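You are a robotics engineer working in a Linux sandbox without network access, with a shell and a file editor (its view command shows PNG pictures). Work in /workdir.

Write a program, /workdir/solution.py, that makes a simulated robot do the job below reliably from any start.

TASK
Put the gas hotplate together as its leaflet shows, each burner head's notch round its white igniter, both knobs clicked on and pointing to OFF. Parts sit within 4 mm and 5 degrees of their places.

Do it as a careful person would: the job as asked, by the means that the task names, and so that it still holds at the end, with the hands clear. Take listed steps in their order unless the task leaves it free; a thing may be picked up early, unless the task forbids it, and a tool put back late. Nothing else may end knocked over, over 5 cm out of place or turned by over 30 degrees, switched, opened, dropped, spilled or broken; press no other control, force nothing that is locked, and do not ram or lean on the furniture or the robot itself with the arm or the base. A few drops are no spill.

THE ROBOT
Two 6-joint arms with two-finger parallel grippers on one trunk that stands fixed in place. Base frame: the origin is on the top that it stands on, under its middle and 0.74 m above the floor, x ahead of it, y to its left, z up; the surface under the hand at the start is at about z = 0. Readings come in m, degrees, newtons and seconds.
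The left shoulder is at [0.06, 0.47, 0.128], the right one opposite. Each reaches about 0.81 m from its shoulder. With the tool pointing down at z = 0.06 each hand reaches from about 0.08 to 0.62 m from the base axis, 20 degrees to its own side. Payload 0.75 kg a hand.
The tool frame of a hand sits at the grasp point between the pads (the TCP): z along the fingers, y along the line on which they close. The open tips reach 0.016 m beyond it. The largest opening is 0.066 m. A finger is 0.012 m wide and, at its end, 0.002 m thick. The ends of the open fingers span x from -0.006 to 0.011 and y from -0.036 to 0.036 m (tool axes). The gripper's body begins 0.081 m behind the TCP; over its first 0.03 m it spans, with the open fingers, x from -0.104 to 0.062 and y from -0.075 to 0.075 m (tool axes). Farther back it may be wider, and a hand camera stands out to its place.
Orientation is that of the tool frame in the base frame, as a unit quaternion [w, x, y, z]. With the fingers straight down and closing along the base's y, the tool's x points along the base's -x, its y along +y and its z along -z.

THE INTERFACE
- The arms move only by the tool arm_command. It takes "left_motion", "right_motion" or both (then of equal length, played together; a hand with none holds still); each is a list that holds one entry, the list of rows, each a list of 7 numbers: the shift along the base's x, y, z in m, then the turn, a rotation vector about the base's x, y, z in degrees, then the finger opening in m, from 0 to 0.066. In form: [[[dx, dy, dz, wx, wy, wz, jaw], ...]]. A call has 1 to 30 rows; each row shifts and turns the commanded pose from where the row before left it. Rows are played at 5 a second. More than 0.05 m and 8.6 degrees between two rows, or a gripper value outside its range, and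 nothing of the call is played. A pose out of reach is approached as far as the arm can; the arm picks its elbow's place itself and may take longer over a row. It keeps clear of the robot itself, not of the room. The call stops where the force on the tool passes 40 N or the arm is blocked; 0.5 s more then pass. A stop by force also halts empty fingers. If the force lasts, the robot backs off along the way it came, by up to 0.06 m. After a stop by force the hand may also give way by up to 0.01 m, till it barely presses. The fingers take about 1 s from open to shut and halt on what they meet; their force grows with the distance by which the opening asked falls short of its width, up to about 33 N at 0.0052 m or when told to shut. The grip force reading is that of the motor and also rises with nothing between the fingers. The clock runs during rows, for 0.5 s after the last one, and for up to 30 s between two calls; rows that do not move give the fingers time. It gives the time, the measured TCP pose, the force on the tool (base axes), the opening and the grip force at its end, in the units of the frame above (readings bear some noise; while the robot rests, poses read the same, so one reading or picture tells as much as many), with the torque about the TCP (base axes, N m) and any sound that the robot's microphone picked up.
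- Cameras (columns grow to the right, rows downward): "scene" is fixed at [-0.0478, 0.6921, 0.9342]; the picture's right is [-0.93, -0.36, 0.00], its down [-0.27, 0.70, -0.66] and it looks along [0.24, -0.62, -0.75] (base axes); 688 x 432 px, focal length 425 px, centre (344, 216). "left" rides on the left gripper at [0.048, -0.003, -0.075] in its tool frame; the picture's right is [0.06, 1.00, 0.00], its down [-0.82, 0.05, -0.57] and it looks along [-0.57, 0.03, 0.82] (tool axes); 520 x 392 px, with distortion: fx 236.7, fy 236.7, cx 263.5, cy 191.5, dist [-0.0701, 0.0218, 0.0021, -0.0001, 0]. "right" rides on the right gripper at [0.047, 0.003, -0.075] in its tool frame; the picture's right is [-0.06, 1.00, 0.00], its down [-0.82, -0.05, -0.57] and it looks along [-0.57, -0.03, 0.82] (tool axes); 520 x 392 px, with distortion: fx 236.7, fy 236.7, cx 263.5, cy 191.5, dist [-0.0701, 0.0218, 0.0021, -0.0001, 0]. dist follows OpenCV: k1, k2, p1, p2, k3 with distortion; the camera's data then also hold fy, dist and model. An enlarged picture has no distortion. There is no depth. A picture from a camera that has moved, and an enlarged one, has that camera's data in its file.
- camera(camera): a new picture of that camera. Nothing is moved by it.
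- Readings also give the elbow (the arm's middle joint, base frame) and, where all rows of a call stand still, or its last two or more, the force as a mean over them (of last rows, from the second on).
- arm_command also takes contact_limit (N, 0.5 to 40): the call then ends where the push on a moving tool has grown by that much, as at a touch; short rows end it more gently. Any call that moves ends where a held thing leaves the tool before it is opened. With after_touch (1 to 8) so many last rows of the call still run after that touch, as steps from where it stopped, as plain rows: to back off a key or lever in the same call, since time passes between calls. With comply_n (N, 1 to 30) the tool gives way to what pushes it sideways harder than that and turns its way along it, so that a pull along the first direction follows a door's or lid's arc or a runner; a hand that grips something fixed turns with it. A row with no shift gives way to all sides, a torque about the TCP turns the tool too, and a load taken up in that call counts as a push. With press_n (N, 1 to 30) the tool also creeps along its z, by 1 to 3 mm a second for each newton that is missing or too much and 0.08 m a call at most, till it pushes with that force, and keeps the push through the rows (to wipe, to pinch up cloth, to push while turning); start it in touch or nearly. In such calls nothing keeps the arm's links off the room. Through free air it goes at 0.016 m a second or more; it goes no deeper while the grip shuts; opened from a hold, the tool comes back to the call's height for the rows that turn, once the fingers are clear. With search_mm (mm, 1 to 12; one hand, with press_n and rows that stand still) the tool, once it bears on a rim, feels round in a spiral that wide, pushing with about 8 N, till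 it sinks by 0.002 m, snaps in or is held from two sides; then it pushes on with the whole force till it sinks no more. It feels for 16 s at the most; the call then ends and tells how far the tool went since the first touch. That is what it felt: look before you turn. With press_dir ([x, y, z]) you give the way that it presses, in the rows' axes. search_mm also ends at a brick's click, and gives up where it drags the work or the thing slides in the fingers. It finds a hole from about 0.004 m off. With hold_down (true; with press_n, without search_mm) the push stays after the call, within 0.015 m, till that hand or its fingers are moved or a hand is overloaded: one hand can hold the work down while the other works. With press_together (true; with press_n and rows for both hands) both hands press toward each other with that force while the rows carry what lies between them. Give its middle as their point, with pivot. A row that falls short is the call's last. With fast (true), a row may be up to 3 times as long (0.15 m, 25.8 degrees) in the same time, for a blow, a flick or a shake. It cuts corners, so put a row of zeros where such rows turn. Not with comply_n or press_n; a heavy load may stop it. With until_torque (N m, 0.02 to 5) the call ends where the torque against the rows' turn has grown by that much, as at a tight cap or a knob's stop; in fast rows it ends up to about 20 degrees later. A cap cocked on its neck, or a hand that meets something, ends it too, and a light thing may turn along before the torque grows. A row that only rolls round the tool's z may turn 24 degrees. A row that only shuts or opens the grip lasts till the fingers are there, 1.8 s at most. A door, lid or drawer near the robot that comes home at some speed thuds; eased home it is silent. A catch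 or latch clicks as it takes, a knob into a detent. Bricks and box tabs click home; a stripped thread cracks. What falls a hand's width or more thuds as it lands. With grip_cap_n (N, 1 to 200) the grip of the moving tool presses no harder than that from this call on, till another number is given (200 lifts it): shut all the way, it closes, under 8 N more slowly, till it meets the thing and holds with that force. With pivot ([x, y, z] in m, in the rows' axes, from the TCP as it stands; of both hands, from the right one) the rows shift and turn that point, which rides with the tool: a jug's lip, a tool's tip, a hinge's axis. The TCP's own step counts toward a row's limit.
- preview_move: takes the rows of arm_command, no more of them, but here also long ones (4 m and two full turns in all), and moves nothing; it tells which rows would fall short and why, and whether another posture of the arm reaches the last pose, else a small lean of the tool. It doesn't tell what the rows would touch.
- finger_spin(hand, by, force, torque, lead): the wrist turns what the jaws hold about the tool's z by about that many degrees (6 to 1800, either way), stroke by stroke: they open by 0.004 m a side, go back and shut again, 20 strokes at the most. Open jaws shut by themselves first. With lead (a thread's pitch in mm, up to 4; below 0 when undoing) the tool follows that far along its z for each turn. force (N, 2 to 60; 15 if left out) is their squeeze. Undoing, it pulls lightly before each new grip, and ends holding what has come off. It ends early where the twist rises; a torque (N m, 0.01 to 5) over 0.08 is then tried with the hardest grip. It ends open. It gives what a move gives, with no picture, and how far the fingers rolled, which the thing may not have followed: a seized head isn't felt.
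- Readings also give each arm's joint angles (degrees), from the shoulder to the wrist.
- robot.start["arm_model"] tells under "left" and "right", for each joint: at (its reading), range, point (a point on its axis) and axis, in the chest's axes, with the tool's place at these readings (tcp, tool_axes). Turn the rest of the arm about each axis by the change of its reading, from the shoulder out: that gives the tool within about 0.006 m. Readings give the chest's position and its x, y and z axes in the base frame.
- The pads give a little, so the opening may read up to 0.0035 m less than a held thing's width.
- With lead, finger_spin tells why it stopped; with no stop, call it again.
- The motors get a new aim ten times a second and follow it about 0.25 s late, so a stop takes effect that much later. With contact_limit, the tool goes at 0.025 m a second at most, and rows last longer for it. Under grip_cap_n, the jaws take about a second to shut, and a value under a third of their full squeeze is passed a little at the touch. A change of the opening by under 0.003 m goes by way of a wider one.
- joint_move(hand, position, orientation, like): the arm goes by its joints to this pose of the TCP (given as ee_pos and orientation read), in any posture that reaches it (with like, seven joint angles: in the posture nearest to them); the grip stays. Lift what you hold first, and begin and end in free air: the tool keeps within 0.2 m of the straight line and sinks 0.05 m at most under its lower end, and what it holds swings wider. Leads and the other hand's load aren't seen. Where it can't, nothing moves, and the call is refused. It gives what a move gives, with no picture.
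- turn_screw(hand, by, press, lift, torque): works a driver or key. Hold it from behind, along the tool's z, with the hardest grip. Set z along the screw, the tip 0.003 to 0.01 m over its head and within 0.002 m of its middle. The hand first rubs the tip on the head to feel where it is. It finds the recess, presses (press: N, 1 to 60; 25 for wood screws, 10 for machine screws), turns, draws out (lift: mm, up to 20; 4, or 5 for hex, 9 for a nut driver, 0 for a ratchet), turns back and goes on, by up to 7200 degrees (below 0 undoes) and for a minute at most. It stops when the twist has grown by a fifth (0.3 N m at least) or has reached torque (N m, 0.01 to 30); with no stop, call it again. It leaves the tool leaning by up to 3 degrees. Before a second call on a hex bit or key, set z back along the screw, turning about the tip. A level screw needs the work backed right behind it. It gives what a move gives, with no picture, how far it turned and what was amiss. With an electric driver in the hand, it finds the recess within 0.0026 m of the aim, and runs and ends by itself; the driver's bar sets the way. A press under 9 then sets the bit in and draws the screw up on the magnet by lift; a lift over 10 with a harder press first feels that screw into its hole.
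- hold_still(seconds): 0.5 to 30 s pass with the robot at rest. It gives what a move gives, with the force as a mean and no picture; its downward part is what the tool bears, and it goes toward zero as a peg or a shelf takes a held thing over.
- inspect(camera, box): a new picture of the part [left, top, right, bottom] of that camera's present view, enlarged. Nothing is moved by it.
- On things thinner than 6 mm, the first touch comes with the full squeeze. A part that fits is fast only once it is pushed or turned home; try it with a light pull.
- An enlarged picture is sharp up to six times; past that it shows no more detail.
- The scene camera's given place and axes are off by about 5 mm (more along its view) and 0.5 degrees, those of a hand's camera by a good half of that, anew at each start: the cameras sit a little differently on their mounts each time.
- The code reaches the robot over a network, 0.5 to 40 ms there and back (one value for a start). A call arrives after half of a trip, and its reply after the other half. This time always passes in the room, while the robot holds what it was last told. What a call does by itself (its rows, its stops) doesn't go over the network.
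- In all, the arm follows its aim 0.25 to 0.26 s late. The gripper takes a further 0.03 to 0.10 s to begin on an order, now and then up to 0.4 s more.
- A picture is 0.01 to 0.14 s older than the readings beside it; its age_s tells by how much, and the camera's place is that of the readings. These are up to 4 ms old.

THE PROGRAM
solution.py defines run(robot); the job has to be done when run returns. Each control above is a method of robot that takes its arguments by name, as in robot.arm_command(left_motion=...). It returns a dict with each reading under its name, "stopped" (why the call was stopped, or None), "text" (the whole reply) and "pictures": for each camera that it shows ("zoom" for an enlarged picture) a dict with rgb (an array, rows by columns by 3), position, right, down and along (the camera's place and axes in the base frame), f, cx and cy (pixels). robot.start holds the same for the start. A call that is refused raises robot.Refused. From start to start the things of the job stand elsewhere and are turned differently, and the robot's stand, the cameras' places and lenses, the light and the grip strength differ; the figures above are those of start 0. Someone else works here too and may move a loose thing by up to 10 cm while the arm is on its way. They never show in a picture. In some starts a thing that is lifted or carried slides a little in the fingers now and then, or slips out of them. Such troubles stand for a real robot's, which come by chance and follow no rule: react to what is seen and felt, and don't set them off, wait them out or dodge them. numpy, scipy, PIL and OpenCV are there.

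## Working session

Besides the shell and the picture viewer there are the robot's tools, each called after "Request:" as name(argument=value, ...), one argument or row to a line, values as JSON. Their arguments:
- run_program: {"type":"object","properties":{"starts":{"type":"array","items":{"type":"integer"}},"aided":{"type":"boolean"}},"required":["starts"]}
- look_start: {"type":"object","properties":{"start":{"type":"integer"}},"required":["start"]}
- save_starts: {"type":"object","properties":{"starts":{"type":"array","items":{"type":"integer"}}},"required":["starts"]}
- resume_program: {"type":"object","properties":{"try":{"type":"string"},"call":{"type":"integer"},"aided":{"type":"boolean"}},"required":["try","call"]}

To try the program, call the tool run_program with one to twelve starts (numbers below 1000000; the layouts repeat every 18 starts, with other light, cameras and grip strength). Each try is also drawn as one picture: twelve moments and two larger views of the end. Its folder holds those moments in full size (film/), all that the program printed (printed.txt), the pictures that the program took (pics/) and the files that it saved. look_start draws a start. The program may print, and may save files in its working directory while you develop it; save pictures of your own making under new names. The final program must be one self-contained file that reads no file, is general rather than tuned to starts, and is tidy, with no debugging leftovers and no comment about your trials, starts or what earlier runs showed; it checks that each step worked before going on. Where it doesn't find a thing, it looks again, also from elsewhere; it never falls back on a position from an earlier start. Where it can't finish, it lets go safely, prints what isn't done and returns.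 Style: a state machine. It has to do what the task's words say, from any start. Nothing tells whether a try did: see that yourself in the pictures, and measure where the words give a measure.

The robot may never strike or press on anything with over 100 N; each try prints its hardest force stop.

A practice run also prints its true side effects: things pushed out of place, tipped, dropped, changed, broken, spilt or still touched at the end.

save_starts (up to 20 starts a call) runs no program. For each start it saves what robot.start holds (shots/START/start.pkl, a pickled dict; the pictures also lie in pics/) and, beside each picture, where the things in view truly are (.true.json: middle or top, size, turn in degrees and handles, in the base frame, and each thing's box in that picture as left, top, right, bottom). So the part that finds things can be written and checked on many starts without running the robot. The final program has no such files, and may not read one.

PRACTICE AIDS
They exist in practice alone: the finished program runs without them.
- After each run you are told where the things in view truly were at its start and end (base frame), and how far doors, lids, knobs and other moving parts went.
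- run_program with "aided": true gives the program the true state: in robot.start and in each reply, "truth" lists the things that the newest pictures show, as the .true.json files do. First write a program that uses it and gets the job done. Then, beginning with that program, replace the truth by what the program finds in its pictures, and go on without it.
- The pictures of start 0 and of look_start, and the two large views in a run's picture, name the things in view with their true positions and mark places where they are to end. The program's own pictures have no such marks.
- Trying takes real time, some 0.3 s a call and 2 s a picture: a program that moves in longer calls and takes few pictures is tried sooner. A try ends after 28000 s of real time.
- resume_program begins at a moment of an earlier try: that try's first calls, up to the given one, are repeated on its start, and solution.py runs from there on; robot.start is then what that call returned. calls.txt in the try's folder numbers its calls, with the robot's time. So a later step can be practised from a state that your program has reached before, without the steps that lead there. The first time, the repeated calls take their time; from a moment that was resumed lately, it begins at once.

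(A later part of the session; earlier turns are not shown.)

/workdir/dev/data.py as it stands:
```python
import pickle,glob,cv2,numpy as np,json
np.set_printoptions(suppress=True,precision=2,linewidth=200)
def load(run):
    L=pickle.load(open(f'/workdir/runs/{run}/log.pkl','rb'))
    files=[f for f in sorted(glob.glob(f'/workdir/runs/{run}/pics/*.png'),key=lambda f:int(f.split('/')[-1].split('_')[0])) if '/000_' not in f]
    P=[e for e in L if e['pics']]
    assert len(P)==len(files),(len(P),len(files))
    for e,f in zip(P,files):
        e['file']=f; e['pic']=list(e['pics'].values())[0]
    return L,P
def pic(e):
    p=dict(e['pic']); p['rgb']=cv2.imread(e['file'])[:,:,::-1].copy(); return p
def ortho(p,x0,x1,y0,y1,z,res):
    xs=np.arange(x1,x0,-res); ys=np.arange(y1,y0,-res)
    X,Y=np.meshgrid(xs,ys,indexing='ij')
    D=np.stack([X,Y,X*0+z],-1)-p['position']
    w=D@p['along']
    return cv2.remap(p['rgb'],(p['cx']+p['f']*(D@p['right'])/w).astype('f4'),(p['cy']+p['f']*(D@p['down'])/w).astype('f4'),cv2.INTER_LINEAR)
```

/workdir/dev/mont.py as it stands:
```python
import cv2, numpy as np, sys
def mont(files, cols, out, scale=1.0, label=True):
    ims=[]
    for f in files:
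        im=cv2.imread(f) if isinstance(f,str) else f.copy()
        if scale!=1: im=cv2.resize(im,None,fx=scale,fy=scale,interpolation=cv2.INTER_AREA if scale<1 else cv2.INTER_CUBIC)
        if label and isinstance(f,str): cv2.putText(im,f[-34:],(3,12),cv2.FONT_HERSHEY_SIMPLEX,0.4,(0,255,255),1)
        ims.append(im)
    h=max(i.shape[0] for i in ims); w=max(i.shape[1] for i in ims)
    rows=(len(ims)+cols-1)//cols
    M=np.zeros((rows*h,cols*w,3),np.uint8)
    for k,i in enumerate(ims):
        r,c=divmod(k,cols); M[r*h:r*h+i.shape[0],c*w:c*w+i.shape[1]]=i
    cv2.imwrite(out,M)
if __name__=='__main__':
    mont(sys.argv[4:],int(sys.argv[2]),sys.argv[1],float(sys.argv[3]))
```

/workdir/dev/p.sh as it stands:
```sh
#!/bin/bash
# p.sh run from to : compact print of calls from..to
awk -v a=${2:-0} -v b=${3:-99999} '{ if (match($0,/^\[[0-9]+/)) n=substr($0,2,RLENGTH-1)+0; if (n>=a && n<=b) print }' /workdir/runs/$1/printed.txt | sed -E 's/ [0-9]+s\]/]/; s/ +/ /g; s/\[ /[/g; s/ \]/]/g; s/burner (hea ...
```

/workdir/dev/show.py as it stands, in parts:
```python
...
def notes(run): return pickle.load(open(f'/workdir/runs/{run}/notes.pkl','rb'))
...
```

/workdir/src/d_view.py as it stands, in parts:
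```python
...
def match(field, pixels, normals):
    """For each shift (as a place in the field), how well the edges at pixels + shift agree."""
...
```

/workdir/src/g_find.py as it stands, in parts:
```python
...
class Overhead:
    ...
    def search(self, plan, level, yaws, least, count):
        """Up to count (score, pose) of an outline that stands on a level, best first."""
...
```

View /workdir/runs/017_start8/film.png

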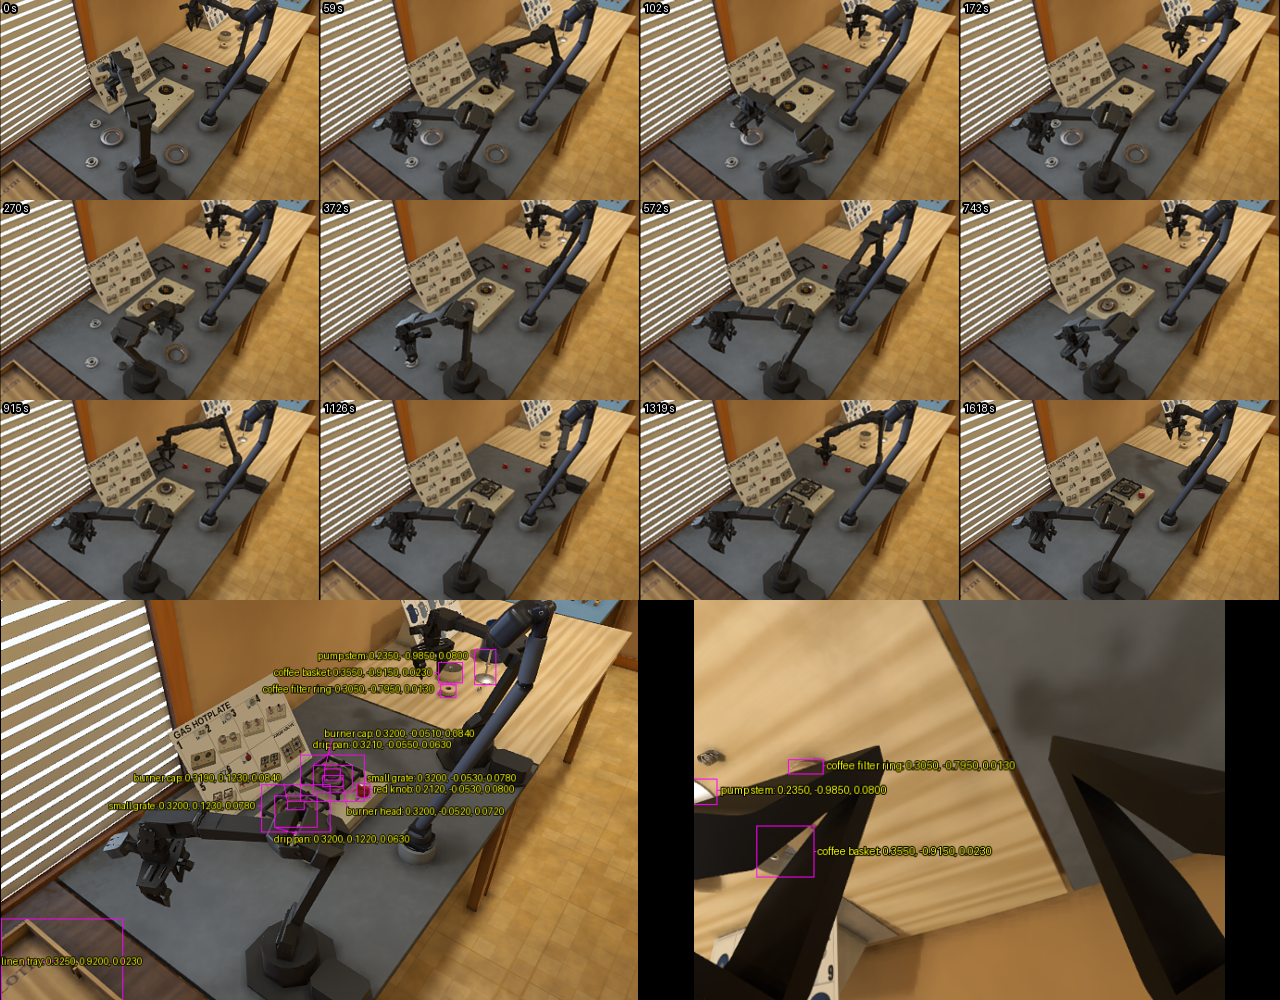

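```bash
cd /workdir; cat > dev/hist.py <<'EOF'
from core import *
import sys
# hist.py RUN name : changes of the truth of things near the burners
run,name=sys.argv[1:3]
L=pickle.load(open(f'/workdir/runs/{run}/log.pkl','rb')); N=pickle.load(open(f'/workdir/runs/{run}/notes.pkl','rb'))
S=[m for m in N if m['what']=='state']; last={}
for e in L:
    for t in e.get('truth') or []:
        c=np.array(t['centre'])*1000
        if name in t['name'] and 55<c[2]<90 and e['pics']:
            k=c[1]>20; v=(*c.round(1),t['yaw'],t['tilt'])
            if k not in last or np.abs(np.array(v)-last[k]).max()>0.35:
                s=[m for m in S if m['n']<e['n']][-1]; print(e['n'],s['name'],s['kind'],np.array(v)); last[k]=np.array(v)
EOF
cd dev; python3 hist.py 017_start8 knob; python3 hist.py 017_start28 head; cd ..; W=170 dev/p.sh 017_start33 785 870
```

```text
1066 verify knob [212. -53.  80. -90.   0.]
1205 verify knob [212. 123.  80. -90.   0.]
380 verify burner head [370.  73.  72. -90.   0.]
597 verify burner head [ 370. -103.   72.  -89.    0.]
819 verify grate [ 371. -103.   72.  -86.    0.]
[788] meas grate sup 0.89 97 at [535. -384.5 -1.1] yaw 77.8 tilt 0.5 d [-0. 0.2 -0. -0.5 0.1 0.] | T [0.1 -6.3 -1.1] yaw -0.2 tilt 0
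[788] GRASP
[806] lower 27.9/2 25.4/2 23.5/2 21.3/2 18.9/2 17.7/2 16.0/2 14.6/2 12.0/2 11.1/2 9.3/2 7.4/2 5.5/2 4.2/2 2.5/2 -0.1/2 stray 2.62
[815] rise 0.0/5 0.4/-6 0.8/-6 1.9/-7 4.6/-6 8.8/-7 16.6/-7 25.1/-7 stray 1.5
[816] load grate True sup 0.85 0.85 1 at [534.8 -383.9 23.8] d [0.4 0.2 -0.2 0.5 0.5 0.5] | T [-0.1 -6.2 -2.2] yaw 0.1 tilt 1
[816] grip vs plan [-0.7 0.6 -1.2 -0.3 0.6 -0.3] gap 17.7
[816] CARRY
[819] ALIGN
[821] load grate True sup 0.88 0.88 1 at [373.1 69.2 125.4] d [-0.3 0.4 -0.1 0.3 0.2 0.3] | T [5.9 -4.7 -1.6] yaw -0.2 tilt 1
[821] grip vs plan [-0.3 0.7 -1. -0.4 1. -0.6] gap 17.7
[821] bearings True sup 0.75 1512 [-0. 0.38 -0.2 -0. -0.15 -0.04]
[827] load grate True sup 0.86 0.86 1 at [376.9 68.7 79.5] d [1.1 -0.8 1.4 -0.7 -2.1 -0.7] | T [6.1 -4. -0.6] yaw -0.4 tilt 1
[827] grip vs plan [-1.7 0.9 -2.4 -1.4 -0.9 0.1] gap 17.7
[827] bearings True sup 0.73 1091 [-0.26 0.02 -0.12 -0.03 -0.06 0.05]
[831] load grate True sup 0.79 0.79 1 at [375.5 68.5 67.4] d [0.4 -0.5 -0.2 -0.4 -0.1 -0.4] | T [6.5 -4.4 -0.6] yaw -0.8 tilt 2
[831] grip vs plan [-2.3 0.8 -2.3 -1.2 -1.3 0.5] gap 17.7
[831] bearings True sup 0.76 939 [0.04 -0.11 0.19 0.01 0. -0.09]
[836] miss [0.3 0.01 -10.15 0.06 -0.1 -0.13] gap 17.7
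[836] INSERT
[845] lower 14.3/-2 14.1/-3 13.9/-3 13.7/-3 9.2/1 7.2/2 6.0/3 4.6/5 stray 0.84
[845] miss [-0.07 -0.76 -1.3 -0.23 0.4 -0.33] gap 17.2
[845] RELEASE
[850] rise 0.0/0 8.9/-2 17.2/-3 35.9/-2 stray 1.87
[850] VERIFY
[852] bearings True sup 0.73 1100 [0.08 0.26 -0.26 -0.02 -0.06 0.01]
[853] meas grate sup 0.79 201 at [376.5 70.6 60.2] yaw 90.2 tilt 3.2 d [0.2 1.6 3.7 -0. -3.2 0.7] | T [6.3 -4.4 -0.9] yaw -0.8 tilt 3
[853] off target [0.2 1.6 3.7 -0. -3.2 0.7] seated 0
[853] CHOOSE
[854] plate moved False sup 0.81 683 [0.15 -0.2 0.08 -0.03 0.45 0.16]
[854] APPROACH grate left burner 1 from [376. 71. 60.] to [376. 69. 56.] cost 7.02 lean 0 yaws 135 134
[857] meas grate sup 0.86 231 at [376.4 70.6 60.4] yaw 90.1 tilt 3.2 d [-0.1 0. 0.2 0.2 0. -0.] | T [6.2 -4.4 -0.7] yaw -0.9 tilt 3
[861] meas grate sup 0.88 158 at [376.3 71. 60.3] yaw 90.1 tilt 3.0 d [-0.1 0.3 -0.1 0. 0.2 -0.] | T [6.2 -4.1 -0.8] yaw -0.9 tilt 3
[867] meas grate sup 0.88 95 at [376. 71. 60.] yaw 90.0 tilt 2.8 d [-0.3 0. -0.2 -0.1 0.2 -0.] | T [5.9 -4.1 -1.] yaw -1.0 tilt 3
[867] GRASP
```

```bash
cd /workdir; W=170 dev/p.sh 017_start7 685 712; echo; W=170 dev/p.sh 017_start8 764 842 | grep -v '^\[[0-9]*\] meas'
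```

```text
[689] meas grate sup 0.83 238 at [363.9 -237.1 -0.3] yaw 84.5 tilt 0.2 d [-0.2 -0.5 0.5 -0.2 0. -0.] | T [-0.1 -0. -0.3] yaw -0.5 tilt 0
[689] GRASP
[700] lower 19.3/2 18.3/2 16.8/2 15.1/2 13.4/2 11.5/2 9.7/2 7.7/2 6.0/2 4.2/2 1.8/2 -0.2/2 stray 0.96
[707] REPLY {'stopped in row 3 (right hand)': 'the held thing left the tool; the commanded pose is now the measured one'}
[707] rise 0.0/5 1.2/-6 3.1/-6 6.9/-7 14.8/-7 stray 0.95
GRASP: stopped in row 3 (right hand): the held thing left the tool; the commanded pose is now the measured one
[707] RECOVER

[768] GRASP
[782] lower 19.6/1 17.6/3 15.9/2 14.0/2 12.4/2 10.2/2 8.8/3 6.9/2 5.1/2 3.2/2 1.3/2 -0.3/3 stray 0.77
[788] rise 0.0/5 3.8/-7 7.6/-9 15.8/-9 24.9/-10 stray 1.36
[789] load grate True sup 0.55 0.83 11 at [81.3 -271.9 23.3] d [-4.5 8.1 -1.3 12.4 7.5 -0.1] | T [-8.1 2.4 -0.4] yaw 0.3 tilt 14
[789] grip vs plan [-9.9 -1.8 1. 1.5 -14.9 -1.] gap 40.2
[789] CARRY
[791] REPLY {'stopped in row 14 (right hand)': 'the held thing left the tool; the commanded pose is now the measured one'}
CARRY: stopped in row 14 (right hand): the held thing left the tool; the commanded pose is now the measured one
[791] RECOVER
[799] rise 0.0/-0 1.8/-3 5.6/-3 12.3/-3 22.6/-3 22.3/-2 28.3/1 stray 2.25
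[799] SURVEY
[802] ADD grate [22.9 -196.4 0.] tilt 0 | T [-8.1 2.6 0.] yaw 0.3 tilt 0
[802] CHOOSE
[803] plate moved False sup 0.77 1090 [1.29 -1.72 -2.01 -0.15 -0.03 -0.03]
[803] APPROACH grate right burner 0 from [23. -196. 0.] to [84. -130. 0.] cost 7.08 lean 5 yaws -125 -180
[815] GRASP
[828] lower 20.5/2 18.9/2 16.7/2 15.0/3 12.7/2 10.1/2 9.1/2 7.1/2 5.8/2 4.1/3 2.5/2 0.9/2 -0.5/2 stray 1.1
[834] rise 0.0/8 3.0/-7 7.3/-7 13.9/-7 24.9/-7 stray 0.78
[835] load grate True sup 0.91 0.91 1 at [23.6 -196.5 25.4] d [0.9 0.2 0.1 0.2 0.4 -0.1] | T [-8.3 3.3 0.4] yaw 0.1 tilt 0
[835] grip vs plan [-1.9 -0.3 -1.4 -0.8 -0.6 0.4] gap 39.7
[835] CARRY
[836] REPLY {'stopped in row 6 (right hand)': 'the held thing left the tool; the commanded pose is now the measured one'}
CARRY: stopped in row 6 (right hand): the held thing left the tool; the commanded pose is now the measured one
[836] RECOVER
```

```bash
cd /workdir; W=170 dev/p.sh 017_start28 775 822; cd dev; for s in 7 8 24 28 32 33 34 35; do echo == $s; python3 hist.py 017_start$s "burner cap" | grep -v 'verify burner cap\|align burner'; python3 hist.py 017_start$s "burner head" | grep -v 'verify burner head\|align burner head'; done
```

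```text
[775] lower 20.0/2 16.5/2 14.0/2 13.0/2 12.1/3 10.2/3 7.5/3 5.5/3 4.2/3 2.2/3 0.3/2 -0.9/2 stray 1.21
[782] rise 0.0/6 0.5/-8 3.3/-7 8.1/-8 15.8/-8 24.9/-7 stray 0.9
[783] load grate True sup 0.83 0.83 1 at [142.3 -209.9 24.2] d [0.4 1.5 0.4 -0.1 -0.5 -0.] | T [1.1 -4.8 -0.8] yaw -0.7 tilt 0
[783] grip vs plan [-2.3 -0.5 -2. 0.5 -0.7 0.3] gap 40.2
[783] CARRY
[785] ALIGN
[787] load grate True sup 0.78 0.78 153 at [370.4 -108.6 90.5] d [0. -0. 0.1 0.1 -0. 0.] | T [1.5 -4.6 -0.5] yaw -0.4 tilt 1
[787] grip vs plan [-2.2 -0.5 -2. 0.5 -0.7 0.3] gap 40.2
[787] bearings True sup 0.76 2124 [-0.22 0.72 0.07 0.01 -0.16 0.14]
[792] load grate True sup 0.76 0.76 153 at [371.2 -108.6 76.5] d [0. 0.1 0. -0. 0.1 -0.] | T [1.3 -4.4 -0.5] yaw -0.6 tilt 1
[792] grip vs plan [-2.3 -0.5 -2.1 0.4 -0.7 0.3] gap 40.2
[792] bearings True sup 0.73 2007 [0.13 -0.16 0.02 -0.03 0. -0.05]
[796] load grate True sup 0.76 0.76 153 at [371.8 -108.5 68.] d [-0.1 -0.1 0.1 -0.2 0.2 0.1] | T [1.9 -4.3 -0.] yaw -0.5 tilt 1
[796] grip vs plan [-2.2 -0.5 -2.2 0.2 -0.4 0.2] gap 40.2
[796] bearings True sup 0.74 1856 [-0.27 -0.12 0.08 0.01 -0.01 -0.]
[798] miss [0.29 0.03 -8.16 0.74 -0.49 -0.04] gap 40.2
[798] INSERT
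[808] lower 12.5/-3 12.2/-1 10.1/-3 9.7/-1 8.6/-1 6.9/-1 5.0/-1 4.3/6 stray 1.23
[808] miss [-0.01 -0.52 -0.08 0.6 -0.26 0.36] gap 39.9
[808] RELEASE
[811] rise 0.0/1 3.4/-2 10.4/-3 stray 0.29
[817] rise 0.0/-3 3.4/-3 6.2/-4 12.5/-3 23.8/-3 29.5/-3 stray 0.6
[817] VERIFY
[819] bearings True sup 0.76 1257 [-0.34 -0.24 -0.09 0.03 -0.1 -0.06]
[820] meas grate sup 0.79 364 at [371.4 -108. 56.6] yaw 89.2 tilt 0.1 d [-0.1 -0.6 0.1 -0.1 0. -0.3] | T [1.4 -5. -0.4] yaw -0.8 tilt 0
[820] off target [-0.1 -0.6 0.1 -0.1 0. -0.3] seated -1
[820] CHOOSE
[821] plate moved False sup 0.8 578 [0.05 -0.35 0.43 -0.18 0.15 -0.09]
[821] APPROACH grate right burner 1 from [441. -307. 0.] to [373. 69. 56.] cost 6.78 lean 0 yaws -156 135
== 7
974 verify grate [ 320.  125.   84. -165.    0.]
== 8
753 verify grate [320. -51.  84.  83.   0.]
989 verify grate [319. 123.  84.  47.   0.]
== 24
778 verify grate [ 370. -101.   84.   50.    0.]
972 align grate [367.  72.  84.  38.   0.]
972 align grate [ 369. -103.   84.   50.    0.]
778 verify grate [ 370. -102.   72.  -91.    0.]
972 align grate [367.  72.  72. -89.   0.]
972 align grate [ 369. -104.   72.  -90.    0.]
== 28
819 verify grate [ 372. -103.   84.  115.    0.]
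819 verify grate [ 371. -103.   72.  -86.    0.]
== 32
852 verify grate [ 321.  123.   84. -151.    0.]
540 verify burner cap [320. 123.  72. -88.   0.]
615 verify burner cap [321. -53.  72. -90.   0.]
== 33
772 verify grate [ 372. -102.   84.    4.    0.]
433 put_down burner head [ 138.   -8.   58. -135.    0.]
619 verify burner cap [370.  74.  72. -90.   0.]
772 verify grate [ 371. -103.   72.  -91.    0.]
== 34
759 verify grate [ 372. -103.   84.   60.    0.]
598 verify burner cap [370.  73.  72. -91.   0.]
== 35
869 verify grate [368. 124.  84. 125.   0.]
869 verify grate [369. 123.  72. -89.   0.]
```

```bash
cd /workdir; W=200 dev/p.sh 017_start24 793 1020 | grep -v '^\[[0-9]*\] meas'
```

```text
[793] GRASP
[815] lower 28.8/1 28.1/3 26.1/3 24.6/3 23.1/3 21.1/3 18.8/3 16.4/3 14.7/3 13.5/3 11.1/3 9.0/3 7.8/3 5.8/3 4.0/2 3.0/3 1.4/3 0.6/3 -1.4/3 stray 1.35
[822] rise 0.0/9 2.5/-8 5.7/-8 10.8/-8 19.9/-7 25.5/-8 stray 1.68
[823] load grate True sup 0.99 0.99 1 at [253.2 -339.9 24.2] d [0.7 0.3 -0.5 0.2 0.1 0.6] | T [0.2 1. -0.8] yaw -0.0 tilt 0
[823] grip vs plan [-1.5 -0.4 -1.7 -0. 0.3 -0.7] gap 18.5
[823] CARRY
[825] ALIGN
[827] load grate True sup 0.93 0.93 1 at [366.8 74.6 119.3] d [0.4 -0.4 0.2 0.2 -0.3 -0.5] | T [-0.9 0.7 0.3] yaw -0.7 tilt 1
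[827] grip vs plan [-0.9 -0.4 -1.9 0.3 0.4 -0.3] gap 18.6
[827] bearings True sup 0.86 880 [0.92 -0.22 -0.58 0.07 -0.13 0.03]
[831] load grate True sup 0.85 0.85 1 at [366.8 74.3 77.8] d [-1.4 0.7 -0.3 0.5 2.1 1.] | T [-1.3 0.4 -1.2] yaw 1.1 tilt 1
[831] grip vs plan [-2.4 0.2 -1.6 -0.9 -1.4 -1.3] gap 18.5
[831] bearings True sup 0.82 721 [0.19 0.23 0.32 0.02 -0.03 -0.07]
[837] load grate True sup 0.83 0.83 1 at [369.1 73.6 67.5] d [1.5 -0.5 1. 0. -2.4 -1.] | T [0.2 0.6 -0.5] yaw 0.0 tilt 2
[837] grip vs plan [-1. -0.6 -2.5 0.9 0.2 -0.3] gap 18.1
[837] bearings True sup 0.8 659 [-0.14 -0.36 -0.02 0.02 0. -0.01]
[845] miss [0.41 0.33 -12.83 -1.06 0.5 -0.04] gap 18.1
[845] INSERT
[857] lower 15.2/-3 13.0/-3 12.8/-2 10.9/-2 10.8/-3 9.9/-2 8.6/-3 7.5/-2 5.2/-2 3.8/-1 3.8/4 stray 1.45
[866] lower 3.8/-6 3.8/-3 3.7/2 3.7/5 stray 0.2
[878] lower 4.2/-5 3.8/4 stray 1.1
[886] lower 5.6/-9 5.6/-5 4.8/0 4.1/4 stray 0.31
[891] lower 4.2/-6 4.2/3 stray 0.0
[891] miss [0.09 0.53 -3.03 -1.75 0.93 -0.13] gap 17.9
[891] WITHDRAW
[895] rise 0.0/1 3.0/-8 9.8/-6 11.7/-6 23.5/-7 stray 4.47
[895] ALIGN
[897] load grate True sup 0.86 0.86 1 at [367.6 75. 84.] d [-0.1 -0.1 0.6 0. 0.5 0.4] | T [-0.6 0.3 -1.] yaw 0.7 tilt 2
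[897] grip vs plan [-1. -0.4 -3.1 0.5 -0.1 -0.7] gap 17.9
[897] bearings True sup 0.85 697 [-0.04 0.23 0.03 -0.04 -0.03 -0.]
[908] load grate True sup 0.82 0.82 1 at [369.3 73.9 75.3] d [1. -0.4 0.1 -0.3 -1.7 -0.8] | T [-0.7 1.3 -0.7] yaw 0.1 tilt 3
[908] grip vs plan [-0. -0.8 -3.2 1.5 1.4 0.1] gap 17.9
[908] bearings True sup 0.83 659 [0.13 -0.48 -0.03 0.02 0.07 -0.02]
[913] load grate True sup 0.81 0.81 1 at [367.9 74. 67.] d [0.1 -0.1 0.1 -0.1 -0.1 -0.1] | T [-0.6 0.1 -0.] yaw 0.2 tilt 2
[913] grip vs plan [0.1 -0.8 -3.3 1.6 1.5 0.1] gap 17.9
[913] bearings True sup 0.79 671 [-0.02 0.29 -0.22 0.03 -0.04 0.01]
[921] miss [-0.19 0.46 -9.51 -2.22 1.19 -0.03] gap 17.9
[921] INSERT
[929] lower 9.9/-0 6.6/-1 6.3/-2 4.8/-2 4.7/-1 4.3/-1 3.7/7 stray 0.72
[941] lower 3.7/1 3.3/8 stray 0.91
[947] lower 3.7/-3 3.5/-2 3.4/5 stray 1.12
[954] lower 3.5/2 3.4/6 stray 0.0
[964] lower 3.5/-1 3.5/-2 3.5/2 3.5/3 3.5/7 stray 0.0
[964] miss [-0.28 0.57 -2.82 -2.21 0.94 -0.02] gap 18.1
[964] WITHDRAW
[971] rise 0.0/-1 1.0/-11 1.2/-12 2.9/-13 6.2/-10 9.3/-11 13.2/-13 19.6/-8 stray 9.06
[971] ALIGN
[973] load grate True sup 0.67 0.81 2 at [360.4 65.3 70.4] d [0.9 -2.9 -5.4 -5.9 -0.6 -0.2] | T [-0.7 0.4 -0.7] yaw -0.3 tilt 6
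[973] grip vs plan [3. 0.4 2. -2.2 6.1 0.5] gap 18.6
[973] bearings True sup 0.82 741 [1.98 1.97 0.02 0.1 -0.03 -0.52]
[980] load grate True sup 0.8 0.8 1 at [368.1 74. 76.1] d [0. -0.1 0.1 0. -0.1 0.] | T [2.4 1.8 -0.9] yaw -0.9 tilt 3
[980] grip vs plan [3.1 0.5 1.9 -2.1 6.1 0.5] gap 18.6
[980] bearings True sup 0.83 729 [0.17 0.13 0.15 -0.04 0.05 -0.05]
[985] load grate True sup 0.83 0.83 1 at [367.4 74.5 67.4] d [-0.1 -0. 0.1 0.1 0.1 0.] | T [1.8 2.2 -0.6] yaw -1.1 tilt 3
[985] grip vs plan [3. 0.5 1.8 -2.1 6. 0.5] gap 18.6
[985] bearings True sup 0.78 701 [-0.01 -0.17 -0.17 0.06 -0.04 -0.01]
[991] miss [-0.08 0.18 -8.13 1.82 -1.1 0.04] gap 18.5
[991] INSERT
[999] lower 15.2/-4 11.6/-1 11.6/-4 11.4/-2 10.7/3 stray 2.04
[1008] lower 11.2/-4 11.2/-2 11.0/1 10.9/8 stray 1.58
[1015] lower 11.2/-4 11.2/-2 11.0/8 stray 1.92
```

```bash
cd /workdir; cat > dev/inserts.py <<'EOF'
import sys,re,glob,numpy as np
# inserts.py NNN... : per kind, the miss at the end of ALIGN and INSERT, lowers needed, outcome
R={}
for nn in sys.argv[1:]:
  for d in sorted(glob.glob(f'/workdir/runs/{nn}_start*')):
    st=None; cur=None
    for l in open(d+'/printed.txt'):
        m=re.match(r'\[(\d+) \d+s\] ([A-Z_]+)\b(.*)',l)
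        if m and m[2] not in('REPLY',):
            st=m[2]
            if st=='APPROACH': kind=re.search(r'pan|head|cap|grate|knob',m[3])[0]; side=re.search('left|right',m[3])[0]; lean=re.search(r'lean (\d+)',m[3])[1]; burner=re.search(r'burner (-?\d)',m[3])[1]
            if st=='ALIGN': cur=dict(run=d.split('/')[-1],n=m[1],lowers=0,far=(side=='left')!=(burner=='1'),out='?'); R.setdefault(kind+(lean if kind=='grate' else ''),[]).append(cur)
            if st in('WITHDRAW','RECOVER') and cur: cur['out']=st; cur=None
        elif cur is not None:
            v=lambda: np.array(re.search(r'\] +[a-z ]+\[(.*?)\]',l)[1].split(),float)
            if ' miss [' in l: cur[st]=v()
            if ' lower ' in l and st=='INSERT': cur['lowers']+=1
            if 'off target' in l: cur['out']='ok' if not l.strip().endswith('seated 0') else 'UNSEATED'; cur['off']=v(); cur=None
for k,C in R.items():
    print(k,len(C),'lowers',np.bincount([c['lowers'] for c in C]),[ (c['run'],c['n'],c['out']) for c in C if c['out']!='ok'])
    for far in(False,True):
      for s in('ALIGN','INSERT'):
        M=np.array([c[s] for c in C if s in c and c['far']==far])
        if len(M): print('   far' if far else '  near',s,len(M),'xy',np.percentile(np.hypot(*M[:,:2].T),[50,90,100]).round(1),'z',np.percentile(M[:,2],[0,50,100]).round(1),'tilt',np.percentile(np.hypot(*M[:,3:5].T),[50,90,100]).round(1),'yaw',np.abs(M[:,5]).max())
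EOF
python3 dev/inserts.py 015 017; W=200 dev/p.sh 017_start24 1015 1075 | grep -v '^\[[0-9]*\] meas' | head -12
```

```text
pan 32 lowers [ 0 32] []
  near ALIGN 24 xy [0.3 0.6 0.9] z [-30.2 -28.2 -26.4] tilt [0.2 0.6 0.7] yaw 0.34
  near INSERT 24 xy [0.6 1.2 1.4] z [-1.2 -0.4  0. ] tilt [0.4 0.7 1. ] yaw 0.4
   far ALIGN 8 xy [0.5 0.8 1.2] z [-30.5 -28.9 -25.4] tilt [0.4 0.8 0.9] yaw 0.15
   far INSERT 8 xy [0.8 1.1 1.2] z [-1.3 -0.7  1.5] tilt [0.8 1.5 2.3] yaw 0.3
head 33 lowers [ 0 26  5  0  1  0  1] [('017_start28', '492', 'WITHDRAW')]
  near ALIGN 33 xy [0.3 0.7 1.1] z [-21.8 -18.5 -15.6] tilt [0.3 0.7 1.2] yaw 0.37
  near INSERT 33 xy [1.1 1.6 2. ] z [-11.3  -0.2   0.4] tilt [0.5 0.9 1.4] yaw 0.59
cap 32 lowers [ 0 31  1] []
  near ALIGN 32 xy [0.3 0.9 2.1] z [-8.9 -6.7 -4.1] tilt [0.3 1.1 1.4] yaw 0.18
  near INSERT 32 xy [0.7 1.1 1.4] z [0.  0.7 1.7] tilt [0.3 1.  1.3] yaw 0.38
grate8 22 lowers [ 7 12  2  0  0  1] [('015_start3', '886', 'RECOVER'), ('015_start3', '1053', 'RECOVER'), ('015_start7', '892', 'RECOVER'), ('015_start7', '1114', 'RECOVER'), ('015_start7', '1346', 'RECOVER'), ('015_start7', '1573', 'RECOVER'), ('015_start8', '746', 'RECOVER')]
  near ALIGN 13 xy [0.2 0.8 1.7] z [-12.9  -8.1  -4.8] tilt [0.2 0.7 1.7] yaw 0.23
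  near INSERT 13 xy [0.6 1.5 1.8] z [-1.8 -0.4  3.2] tilt [0.4 1.  1.2] yaw 0.69
   far ALIGN 2 xy [0.5 0.5 0.5] z [-9.6 -8.5 -7.3] tilt [0.9 1.2 1.3] yaw 0.27
   far INSERT 2 xy [1.6 1.9 2. ] z [-1.2 -0.9 -0.5] tilt [0.8 1.  1. ] yaw 0.19
knob 30 lowers [ 0 27  3] []
  near ALIGN 28 xy [0.4 1.1 1.3] z [-15.7 -12.2 -10.6] tilt [0.3 0.6 0.8] yaw 0.41
  near INSERT 28 xy [0.6 1.7 2.1] z [-0.8  0.1  0.9] tilt [0.3 0.5 0.7] yaw 0.45
   far ALIGN 2 xy [0.5 0.7 0.7] z [-12.8 -11.5 -10.2] tilt [0.7 0.9 1. ] yaw 0.28
   far INSERT 2 xy [1.7 1.7 1.7] z [0.4 0.4 0.4] tilt [0.9 1.  1.1] yaw 0.95
grate5 12 lowers [ 0 12] []
  near ALIGN 12 xy [0.4 1.2 1.3] z [-9.1 -8.  -6. ] tilt [0.3 0.5 0.9] yaw 0.3
  near INSERT 12 xy [0.7 1.4 1.9] z [-1.5 -0.3  0.2] tilt [0.3 0.6 0.7] yaw 0.36
grate0 7 lowers [0 4 0 0 0 3] [('017_start24', '825', 'WITHDRAW'), ('017_start24', '895', 'WITHDRAW'), ('017_start33', '819', 'UNSEATED')]
  near ALIGN 1 xy [1.3 1.3 1.3] z [-8. -8. -8.] tilt [0.3 0.3 0.3] yaw 0.01
  near INSERT 1 xy [0.7 0.7 0.7] z [-0.6 -0.6 -0.6] tilt [0.2 0.2 0.2] yaw 0.14
   far ALIGN 6 xy [0.3 0.5 0.5] z [-12.8  -9.8  -5.4] tilt [1.1 2.3 2.5] yaw 0.13
   far INSERT 6 xy [0.6 1.1 1.5] z [-3.  -0.8  2. ] tilt [1.3 2.2 2.4] yaw 0.38
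[1015] lower 11.2/-4 11.2/-2 11.0/8 stray 1.92
[1022] lower 11.1/-4 11.2/-3 10.6/2 stray 2.52
[1033] lower 12.2/-5 12.4/-4 11.0/-2 8.3/0 8.0/-0 7.8/1 stray 2.64
[1033] miss [-1.42 0.38 0.15 1.59 -0.75 -0.03] gap 17.6
[1033] RELEASE
[1039] rise 0.0/1 1.8/-3 11.0/-2 17.4/-3 31.2/-3 stray 2.19
[1039] VERIFY
[1041] bearings True sup 0.83 577 [-0.22 0.35 -0.15 -0.09 -0.04 0.08]
[1042] off target [-1.2 -0.5 -0.2 0.2 -0. -0.1] seated 1
[1042] CHOOSE
[1043] plate moved False sup 0.86 917 [-1.78 -0.8 -0.08 0.07 0.21 0.58]
[1043] APPROACH knob right burner -1 from [311. -526. -1.] to [262. -102. 66.] cost 3.09 lean 0 yaws 65 180
```

```bash
cd /workdir; W=200 dev/p.sh 017_start28 492 598 | grep -v '^\[[0-9]*\] meas' | head -40; grep -h -B0 "meas burner head" runs/017_start28/printed.txt | tail -6 | cut -c1-200
```

```text
[492] ALIGN
[494] load head True sup 0.85 0.85 1 at [374.2 -109.1 112.] d [0.2 -0.1 0.1 -0.4 -0.4 0.4] | T [2.2 -4.9 -0.] yaw -0.1 tilt 1
[494] grip vs plan [-1.4 -0.3 -1.1 0.1 0.3 -0.3] gap 37.8
[494] bearings True sup 0.83 715 [-1. 0.78 0.34 -0.14 -0.16 0.13]
[500] load head True sup 0.9 0.9 1 at [373.3 -109.7 92.1] d [-0. 0.1 -0. 0.2 0.1 -0.1] | T [1.3 -4.7 0.1] yaw -0.5 tilt 1
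[500] grip vs plan [-1.4 -0.4 -1.1 0.4 0.2 -0.2] gap 37.8
[500] bearings True sup 0.86 665 [-0.11 0.05 0.3 0.03 -0.03 -0.01]
[505] load head True sup 0.91 0.91 1 at [373. -108. 82.3] d [0. -0. -0. -0. -0. 0.] | T [0.9 -4. 0.3] yaw -0.5 tilt 0
[505] grip vs plan [-1.4 -0.4 -1. 0.3 0.2 -0.2] gap 37.8
[505] bearings True sup 0.87 573 [0.18 -0.43 0.03 0.12 0.05 0.01]
[512] miss [0.19 -0.09 -16.41 -0.39 0.23 -0.04] gap 37.8
[512] INSERT
[519] lower 20.4/-1 17.0/1 15.8/1 15.6/1 15.4/2 15.0/5 stray 0.48
[526] lower 14.4/5 14.2/9 stray 0.1
[533] lower 14.0/4 14.0/6 stray 0.09
[539] lower 14.5/6 14.4/7 stray 0.22
[546] lower 15.2/1 15.2/6 stray 0.13
[554] lower 15.5/2 15.4/5 15.3/7 stray 0.23
[554] miss [0.05 0.18 -11.33 -0.43 0.34 0.59] gap 37.8
[554] WITHDRAW
[557] rise 0.0/2 3.5/-4 10.2/-3 18.7/-4 stray 8.75
[557] ALIGN
[559] load head True sup 0.88 0.88 1 at [374.8 -110.5 91.9] d [-0.4 -0.1 0.1 -0.3 1.1 0.1] | T [1. -4.6 0.9] yaw 0.2 tilt 1
[559] grip vs plan [-1.8 -0.4 -1.1 0.3 -0.9 -0.4] gap 37.8
[559] bearings True sup 0.87 653 [0.11 0.28 -0.42 -0.09 -0.04 -0.]
[562] load head True sup 0.95 0.95 1 at [373. -108.1 92.3] d [0. 0. -0. 0.1 0. -0.3] | T [1.1 -5.1 0.3] yaw -0.6 tilt 1
[562] grip vs plan [-1.7 -0.4 -1.1 0.4 -0.9 -0.] gap 37.8
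[562] bearings True sup 0.86 674 [-0.3 0.19 0.03 -0.04 0.02 -0.]
[567] load head True sup 0.86 0.86 1 at [374. -108.9 83.6] d [0. -0. -0. -0.1 -0.1 0.2] | T [0.9 -4.9 -0.4] yaw -0.2 tilt 0
[567] grip vs plan [-1.7 -0.4 -1.1 0.3 -0.9 -0.2] gap 37.8
[567] bearings True sup 0.88 577 [-0.03 -0.03 0.31 0.09 0.04 -0.03]
[575] miss [0.41 -0.29 -18.03 -0.06 0.06 -0.05] gap 37.8
[575] INSERT
[588] lower 22.0/-0 20.5/2 17.0/2 15.7/3 14.2/5 12.8/2 11.0/2 10.4/2 8.3/2 6.5/2 4.5/4 4.5/9 stray 1.67
[588] miss [1.69 -1.09 -0.51 -0.58 0.18 -0.01] gap 37.8
[588] RELEASE
[595] rise 0.0/5 2.7/-3 3.6/-3 10.1/-2 17.4/-3 31.8/-3 stray 1.41
[595] VERIFY
[597] bearings True sup 0.89 544 [-0.02 -0.04 -0.49 0.01 -0.12 -0.01]
[598] off target [0.1 -0.3 0.1 0.4 -0.3 0.6] seated -1
--
[1160 1536s]   meas burner head sup 0.98 55 at [ 372.2 -107.5   61.1] yaw 0.2 tilt 0.6 d [ 0.7  0.2 -0.6 -0.9  0.1  0.1] | truth off [ 1.2 -4.4 -0.9] yaw -3.8 tilt 0
--
[1167 1543s]   meas burner head sup 0.96 54 at [ 372.  -107.6   61.7] yaw 2.9 tilt 0.3 d [ 0.5  0.2 -0.1 -0.1  0.2  2.8] | truth off [ 1.  -4.6 -0.3] yaw -1.1 tilt 0
--
[1175 1553s]   meas burner head sup 0.83 84 at [ 371.8 -107.4   60.7] yaw 3.7 tilt 1.8 d [ 0.3  0.4 -1.  -2.2  0.4  3.6] | truth off [ 0.8 -4.1 -1.3] yaw -0.3 tilt 0
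```

```bash
cd /workdir; cat >> dev/inserts.py <<'EOF'
import os
for k in os.environ.get('K','').split():
    for c in R[k]: print(k,c['run'],c['n'],c['side'],c['lowers'],c.get('ALIGN'),c.get('INSERT'),c.get('off'))
    for sd in('left','right'):
        M=np.array([np.r_[c['INSERT'][:3],c['off'][:3]] for c in R[k] if 'off' in c and 'INSERT' in c and c['side']==sd])
        if len(M): print(k,sd,'mean',M.mean(0).round(2),'sd',M.std(0).round(2))
EOF
sed -i "s/out='?');/out='?',side=side);/" dev/inserts.py; K="head" python3 dev/inserts.py 015 017 | grep '^head' | sed 's/ \+/ /g' | cut -c1-170;  K="cap knob grate5 pan" python3 dev/inserts.py 015 017 | grep mean
```

```text
head 33 lowers [ 0 26 5 0 1 0 1] [('017_start28', '492', 'WITHDRAW')]
head 015_start0 308 left 1 [ -0.11 -0.21 -19.57 0.29 0.12 0.17] [ 1.01 -1.26 -0.36 0.27 0.26 0.37] [-0.1 0.5 -0.1 0.3 -0.4 0.7]
head 015_start0 454 right 2 [ 0.53 -0.15 -15.62 0.23 -0.26 0.02] [ 0.78 0.81 -0.56 0.1 0.21 0.04] [ 0.2 0.3 -0.1 0.1 -0.1 -0.2]
head 015_start11 296 left 4 [ -0.25 -0.08 -17.3 -0.23 -0.06 -0.28] [ 0.17 -0.92 -0.42 -0.48 -0.62 -0.08] [-0.7 -0.5 0. -0.1 -0.3 2.4]
head 015_start11 466 right 2 [ 0.49 -0.46 -15.84 -0.59 0.25 -0.17] [ 1.41 0.47 -0.25 -0.58 0.37 -0.11] [ 0. 0.6 -0.1 0.2 -0.4 -0.4]
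head 015_start12 332 left 1 [ 0.74 0.42 -20.91 0.03 -0.05 0.37] [-0.13 0.03 -0.02 -0.2 -0.05 0.14] [-0.7 0. 0.1 0.2 -0.4 -2.1]
head 015_start12 480 right 1 [ 0.1 -0.09 -19.61 -0.5 0.36 0.02] [ 1.31 -1.02 -0.2 -0.5 0.1 -0.05] [ 0.1 -0.4 0.1 0.3 -0.3 1.2]
head 015_start3 355 left 1 [ 2.300e-01 4.000e-02 -2.178e+01 -1.100e-01 -9.000e-02 2.000e-02] [-0.2 1.45 -0.15 0.48 0.35 0. ] [-0.1 0.6 0.1 0.1 -0.5 -1. ]
head 015_start3 496 right 1 [-2.600e-01 -1.000e-02 -1.831e+01 1.200e-01 5.000e-02 -1.500e-01] [-1.11 0.69 -0.61 0.08 0.22 0.05] [-0.6 -0. 0. -0.2 -0.2 -0.3]
head 015_start5 282 left 1 [ 0.26 -0.06 -18.39 -0.3 -0.33 -0.1 ] [ 0.51 1.41 -0.47 -0.29 -0.45 0.37] [-0.4 0.3 0.5 -0.1 -0.9 -0.1]
head 015_start5 424 right 1 [ -0.39 0.35 -18.09 0.92 -0.8 0. ] [-0.66 -1.23 0.01 1.04 -0.81 0.01] [-0.4 0.1 -0.4 0.1 -0.1 0.4]
head 015_start7 289 left 1 [ 0.07 -0.11 -18.65 0.21 0.09 -0.05] [0.73 0.04 0.36 0.33 0.1 0.41] [-0.2 0.5 -0.2 0.2 0.1 -1.1]
head 015_start7 492 right 1 [ 0. -0.11 -19.89 -0.12 0.14 -0.09] [-0.7 0.58 0.26 -0.5 0.03 -0.01] [-0.1 0.5 -0.3 -0.1 -0.2 0.7]
head 015_start8 278 left 1 [ -0.13 -0.04 -20.04 -0.14 -0.2 -0.04] [-0.57 0.46 -0.27 -0.24 -0.1 -0.18] [ 0.1 -0.5 0. 0.2 -0.5 -2.8]
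head 015_start8 468 right 1 [ 0.16 1.08 -18.03 0.64 -0.29 0.09] [ 0.64 -1.15 0.09 0.46 -0.17 -0. ] [-0. -0.2 -1. -0.4 0.3 -0.7]
head 015_start9 351 left 1 [ 0.19 -0.2 -20.52 0.63 0.53 0.04] [ 0.27 -0.3 -0.59 1.19 0.67 -0.11] [ 0.1 0.3 0. 0.1 -0.3 0.6]
head 015_start9 490 right 2 [ 0.49 -0.46 -19.87 -0.42 0.47 0.15] [ 1.39 0.73 -0.46 -0.62 0.97 0.02] [ 0.4 0.2 -0.2 -0.6 -0.2 0.3]
head 017_start24 360 left 1 [ 0.61 0.23 -18.21 -0.03 -0.06 -0.06] [ 0.57 0.55 -0.43 0.11 0.14 0.27] [-0.2 0.5 -0.2 0.4 -0.2 -0. ]
head 017_start24 503 right 1 [ 0.14 -0.2 -19.16 0.64 -0.37 -0.06] [-1.02 -0.92 -0.15 0.56 -0.61 -0.04] [-0.5 0. -0.7 0.7 0.1 -0.2]
head 017_start28 341 left 1 [ 0.27 -0.08 -19.83 -0.2 -0.13 0.15] [-0.55 -0.84 -0.12 -0.1 -0.33 0.29] [-0.4 0.5 -0.1 0.2 -0.4 -0. ]
head 017_start28 492 right 6 [ 0.19 -0.09 -16.41 -0.39 0.23 -0.04] [ 0.05 0.18 -11.33 -0.43 0.34 0.59] None
head 017_start28 557 right 1 [ 0.41 -0.29 -18.03 -0.06 0.06 -0.05] [ 1.69 -1.09 -0.51 -0.58 0.18 -0.01] [ 0.1 -0.3 0.1 0.4 -0.3 0.6]
head 017_start32 290 left 1 [ 0.63 0.83 -17.32 0.29 -0.1 0.07] [-0.65 -1.12 0.11 0.08 0.22 0.05] [ 0.1 0.4 0. 0.2 -0.4 1.7]
head 017_start32 425 right 1 [-8.000e-02 1.700e-01 -1.985e+01 -5.900e-01 5.900e-01 -1.000e-02] [ 1.5 -0.4 -0.07 -0.87 0.31 -0.06] [ 0.5 -0.1 -0.4 -0. -0. 0. ]
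head 017_start33 353 left 2 [-2.000e-01 1.200e-01 -2.033e+01 1.600e-01 2.000e-02 -5.000e-02] [ 0.79 -0.12 -0.45 0.27 0.03 -0.03] [ 0.1 0.6 0.2 -0.1 -0.4 -0.4]
head 017_start33 494 right 2 [ 0.36 -0.32 -17.03 -0.28 0.23 0.05] [ 0.11 0.63 -0.22 -0.4 0.24 -0.03] [-0.7 -0.5 -0.2 -0.1 0.3 -0.6]
head 017_start34 334 left 1 [ 0.45 0.37 -16.64 -0.26 -0.3 0.03] [-1.03 -0.49 -0.31 -0.49 -0.43 -0.2 ] [ 0.3 -0.7 0. -0. -0.3 0.1]
head 017_start34 471 right 1 [ -0.37 0.37 -18.49 -0.07 0.23 -0.15] [ 0.59 -0.93 -0.24 -0.49 0.13 0.25] [ 0.4 0.2 -0.4 -0.3 0.1 0.1]
head 017_start35 298 left 1 [ 0.19 0.09 -18.21 -0.08 -0.04 0.09] [ 0.53 0.13 -0.92 0.26 -0.03 0.06] [-0. 0.4 0.1 0.3 -0.4 -0.2]
head 017_start35 445 right 1 [ 0.21 0.15 -16.79 -0.04 0.08 -0. ] [-0.09 0.97 0.2 0.08 0.07 -0.06] [-0.6 -0. -0.2 -0.3 -0.4 -0.1]
head 017_start7 294 left 1 [ 0.2 0.13 -18.68 0.08 0.24 0.08] [ 0.6 0.32 -0.15 0.12 0.1 -0.19] [ 0.1 0.6 -0.1 0.5 -0.2 -0.5]
head 017_start7 489 right 1 [ 0.2 0.2 -17.82 0.2 0.02 0.11] [-0.63 0.61 0.05 -0.04 -0.01 0.27] [-0.1 0.5 -0.3 -0.2 -0.3 1.2]
head 017_start8 288 left 1 [-1.600e-01 2.000e-02 -2.063e+01 -2.900e-01 1.000e-02 -1.300e-01] [-1. -0.02 -0.37 0.07 0.09 -0.15] [-0.4 0.3 -0. 0.3 -0.4 -0.7]
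head 017_start8 423 right 1 [ 1.000e-01 1.100e-01 -1.923e+01 1.000e-02 -1.600e-01 -3.000e-02] [ 0.98 -0.86 0.05 -0.48 -0.08 -0.24] [-0.2 0.5 -0.1 0.3 -0.3 -0.6]
head left mean [ 0.07 -0.04 -0.29 -0.15 0.24 0.02] sd [0.64 0.77 0.29 0.29 0.42 0.16]
head right mean [ 0.39 -0.13 -0.16 -0.09 0.09 -0.26] sd [0.95 0.84 0.26 0.37 0.33 0.28]
cap left mean [-0.06 -0.05  0.79  0.18 -0.04 -0.25] sd [0.52 0.55 0.4  0.59 0.69 0.38]
cap right mean [-0.17 -0.17  0.56  0.41  0.12  0.08] sd [0.49 0.6  0.28 0.48 0.63 0.12]
knob left mean [-0.09  0.23  0.03 -0.18 -0.13 -0.23] sd [0.91 0.79 0.33 0.2  0.11 0.31]
knob right mean [ 0.01  0.27  0.23 -0.11 -0.12 -0.5 ] sd [0.81 0.57 0.29 0.4  0.19 0.47]
grate5 left mean [-0.39 -0.5  -0.45  0.15  0.    0.15] sd [0.3  0.16 0.6  0.3  0.49 0.17]
grate5 right mean [ 0.04  0.34 -0.4   0.18 -0.51  0.02] sd [0.63 0.71 0.34 0.48 0.4  0.21]
pan left mean [-0.14  0.13 -0.47  0.32 -0.53  0.03] sd [0.45 0.5  0.54 0.89 0.91 0.17]
pan right mean [-0.5  -0.46 -0.56  0.16  0.46  0.21] sd [0.53 0.47 0.29 0.76 0.59 0.21]
```

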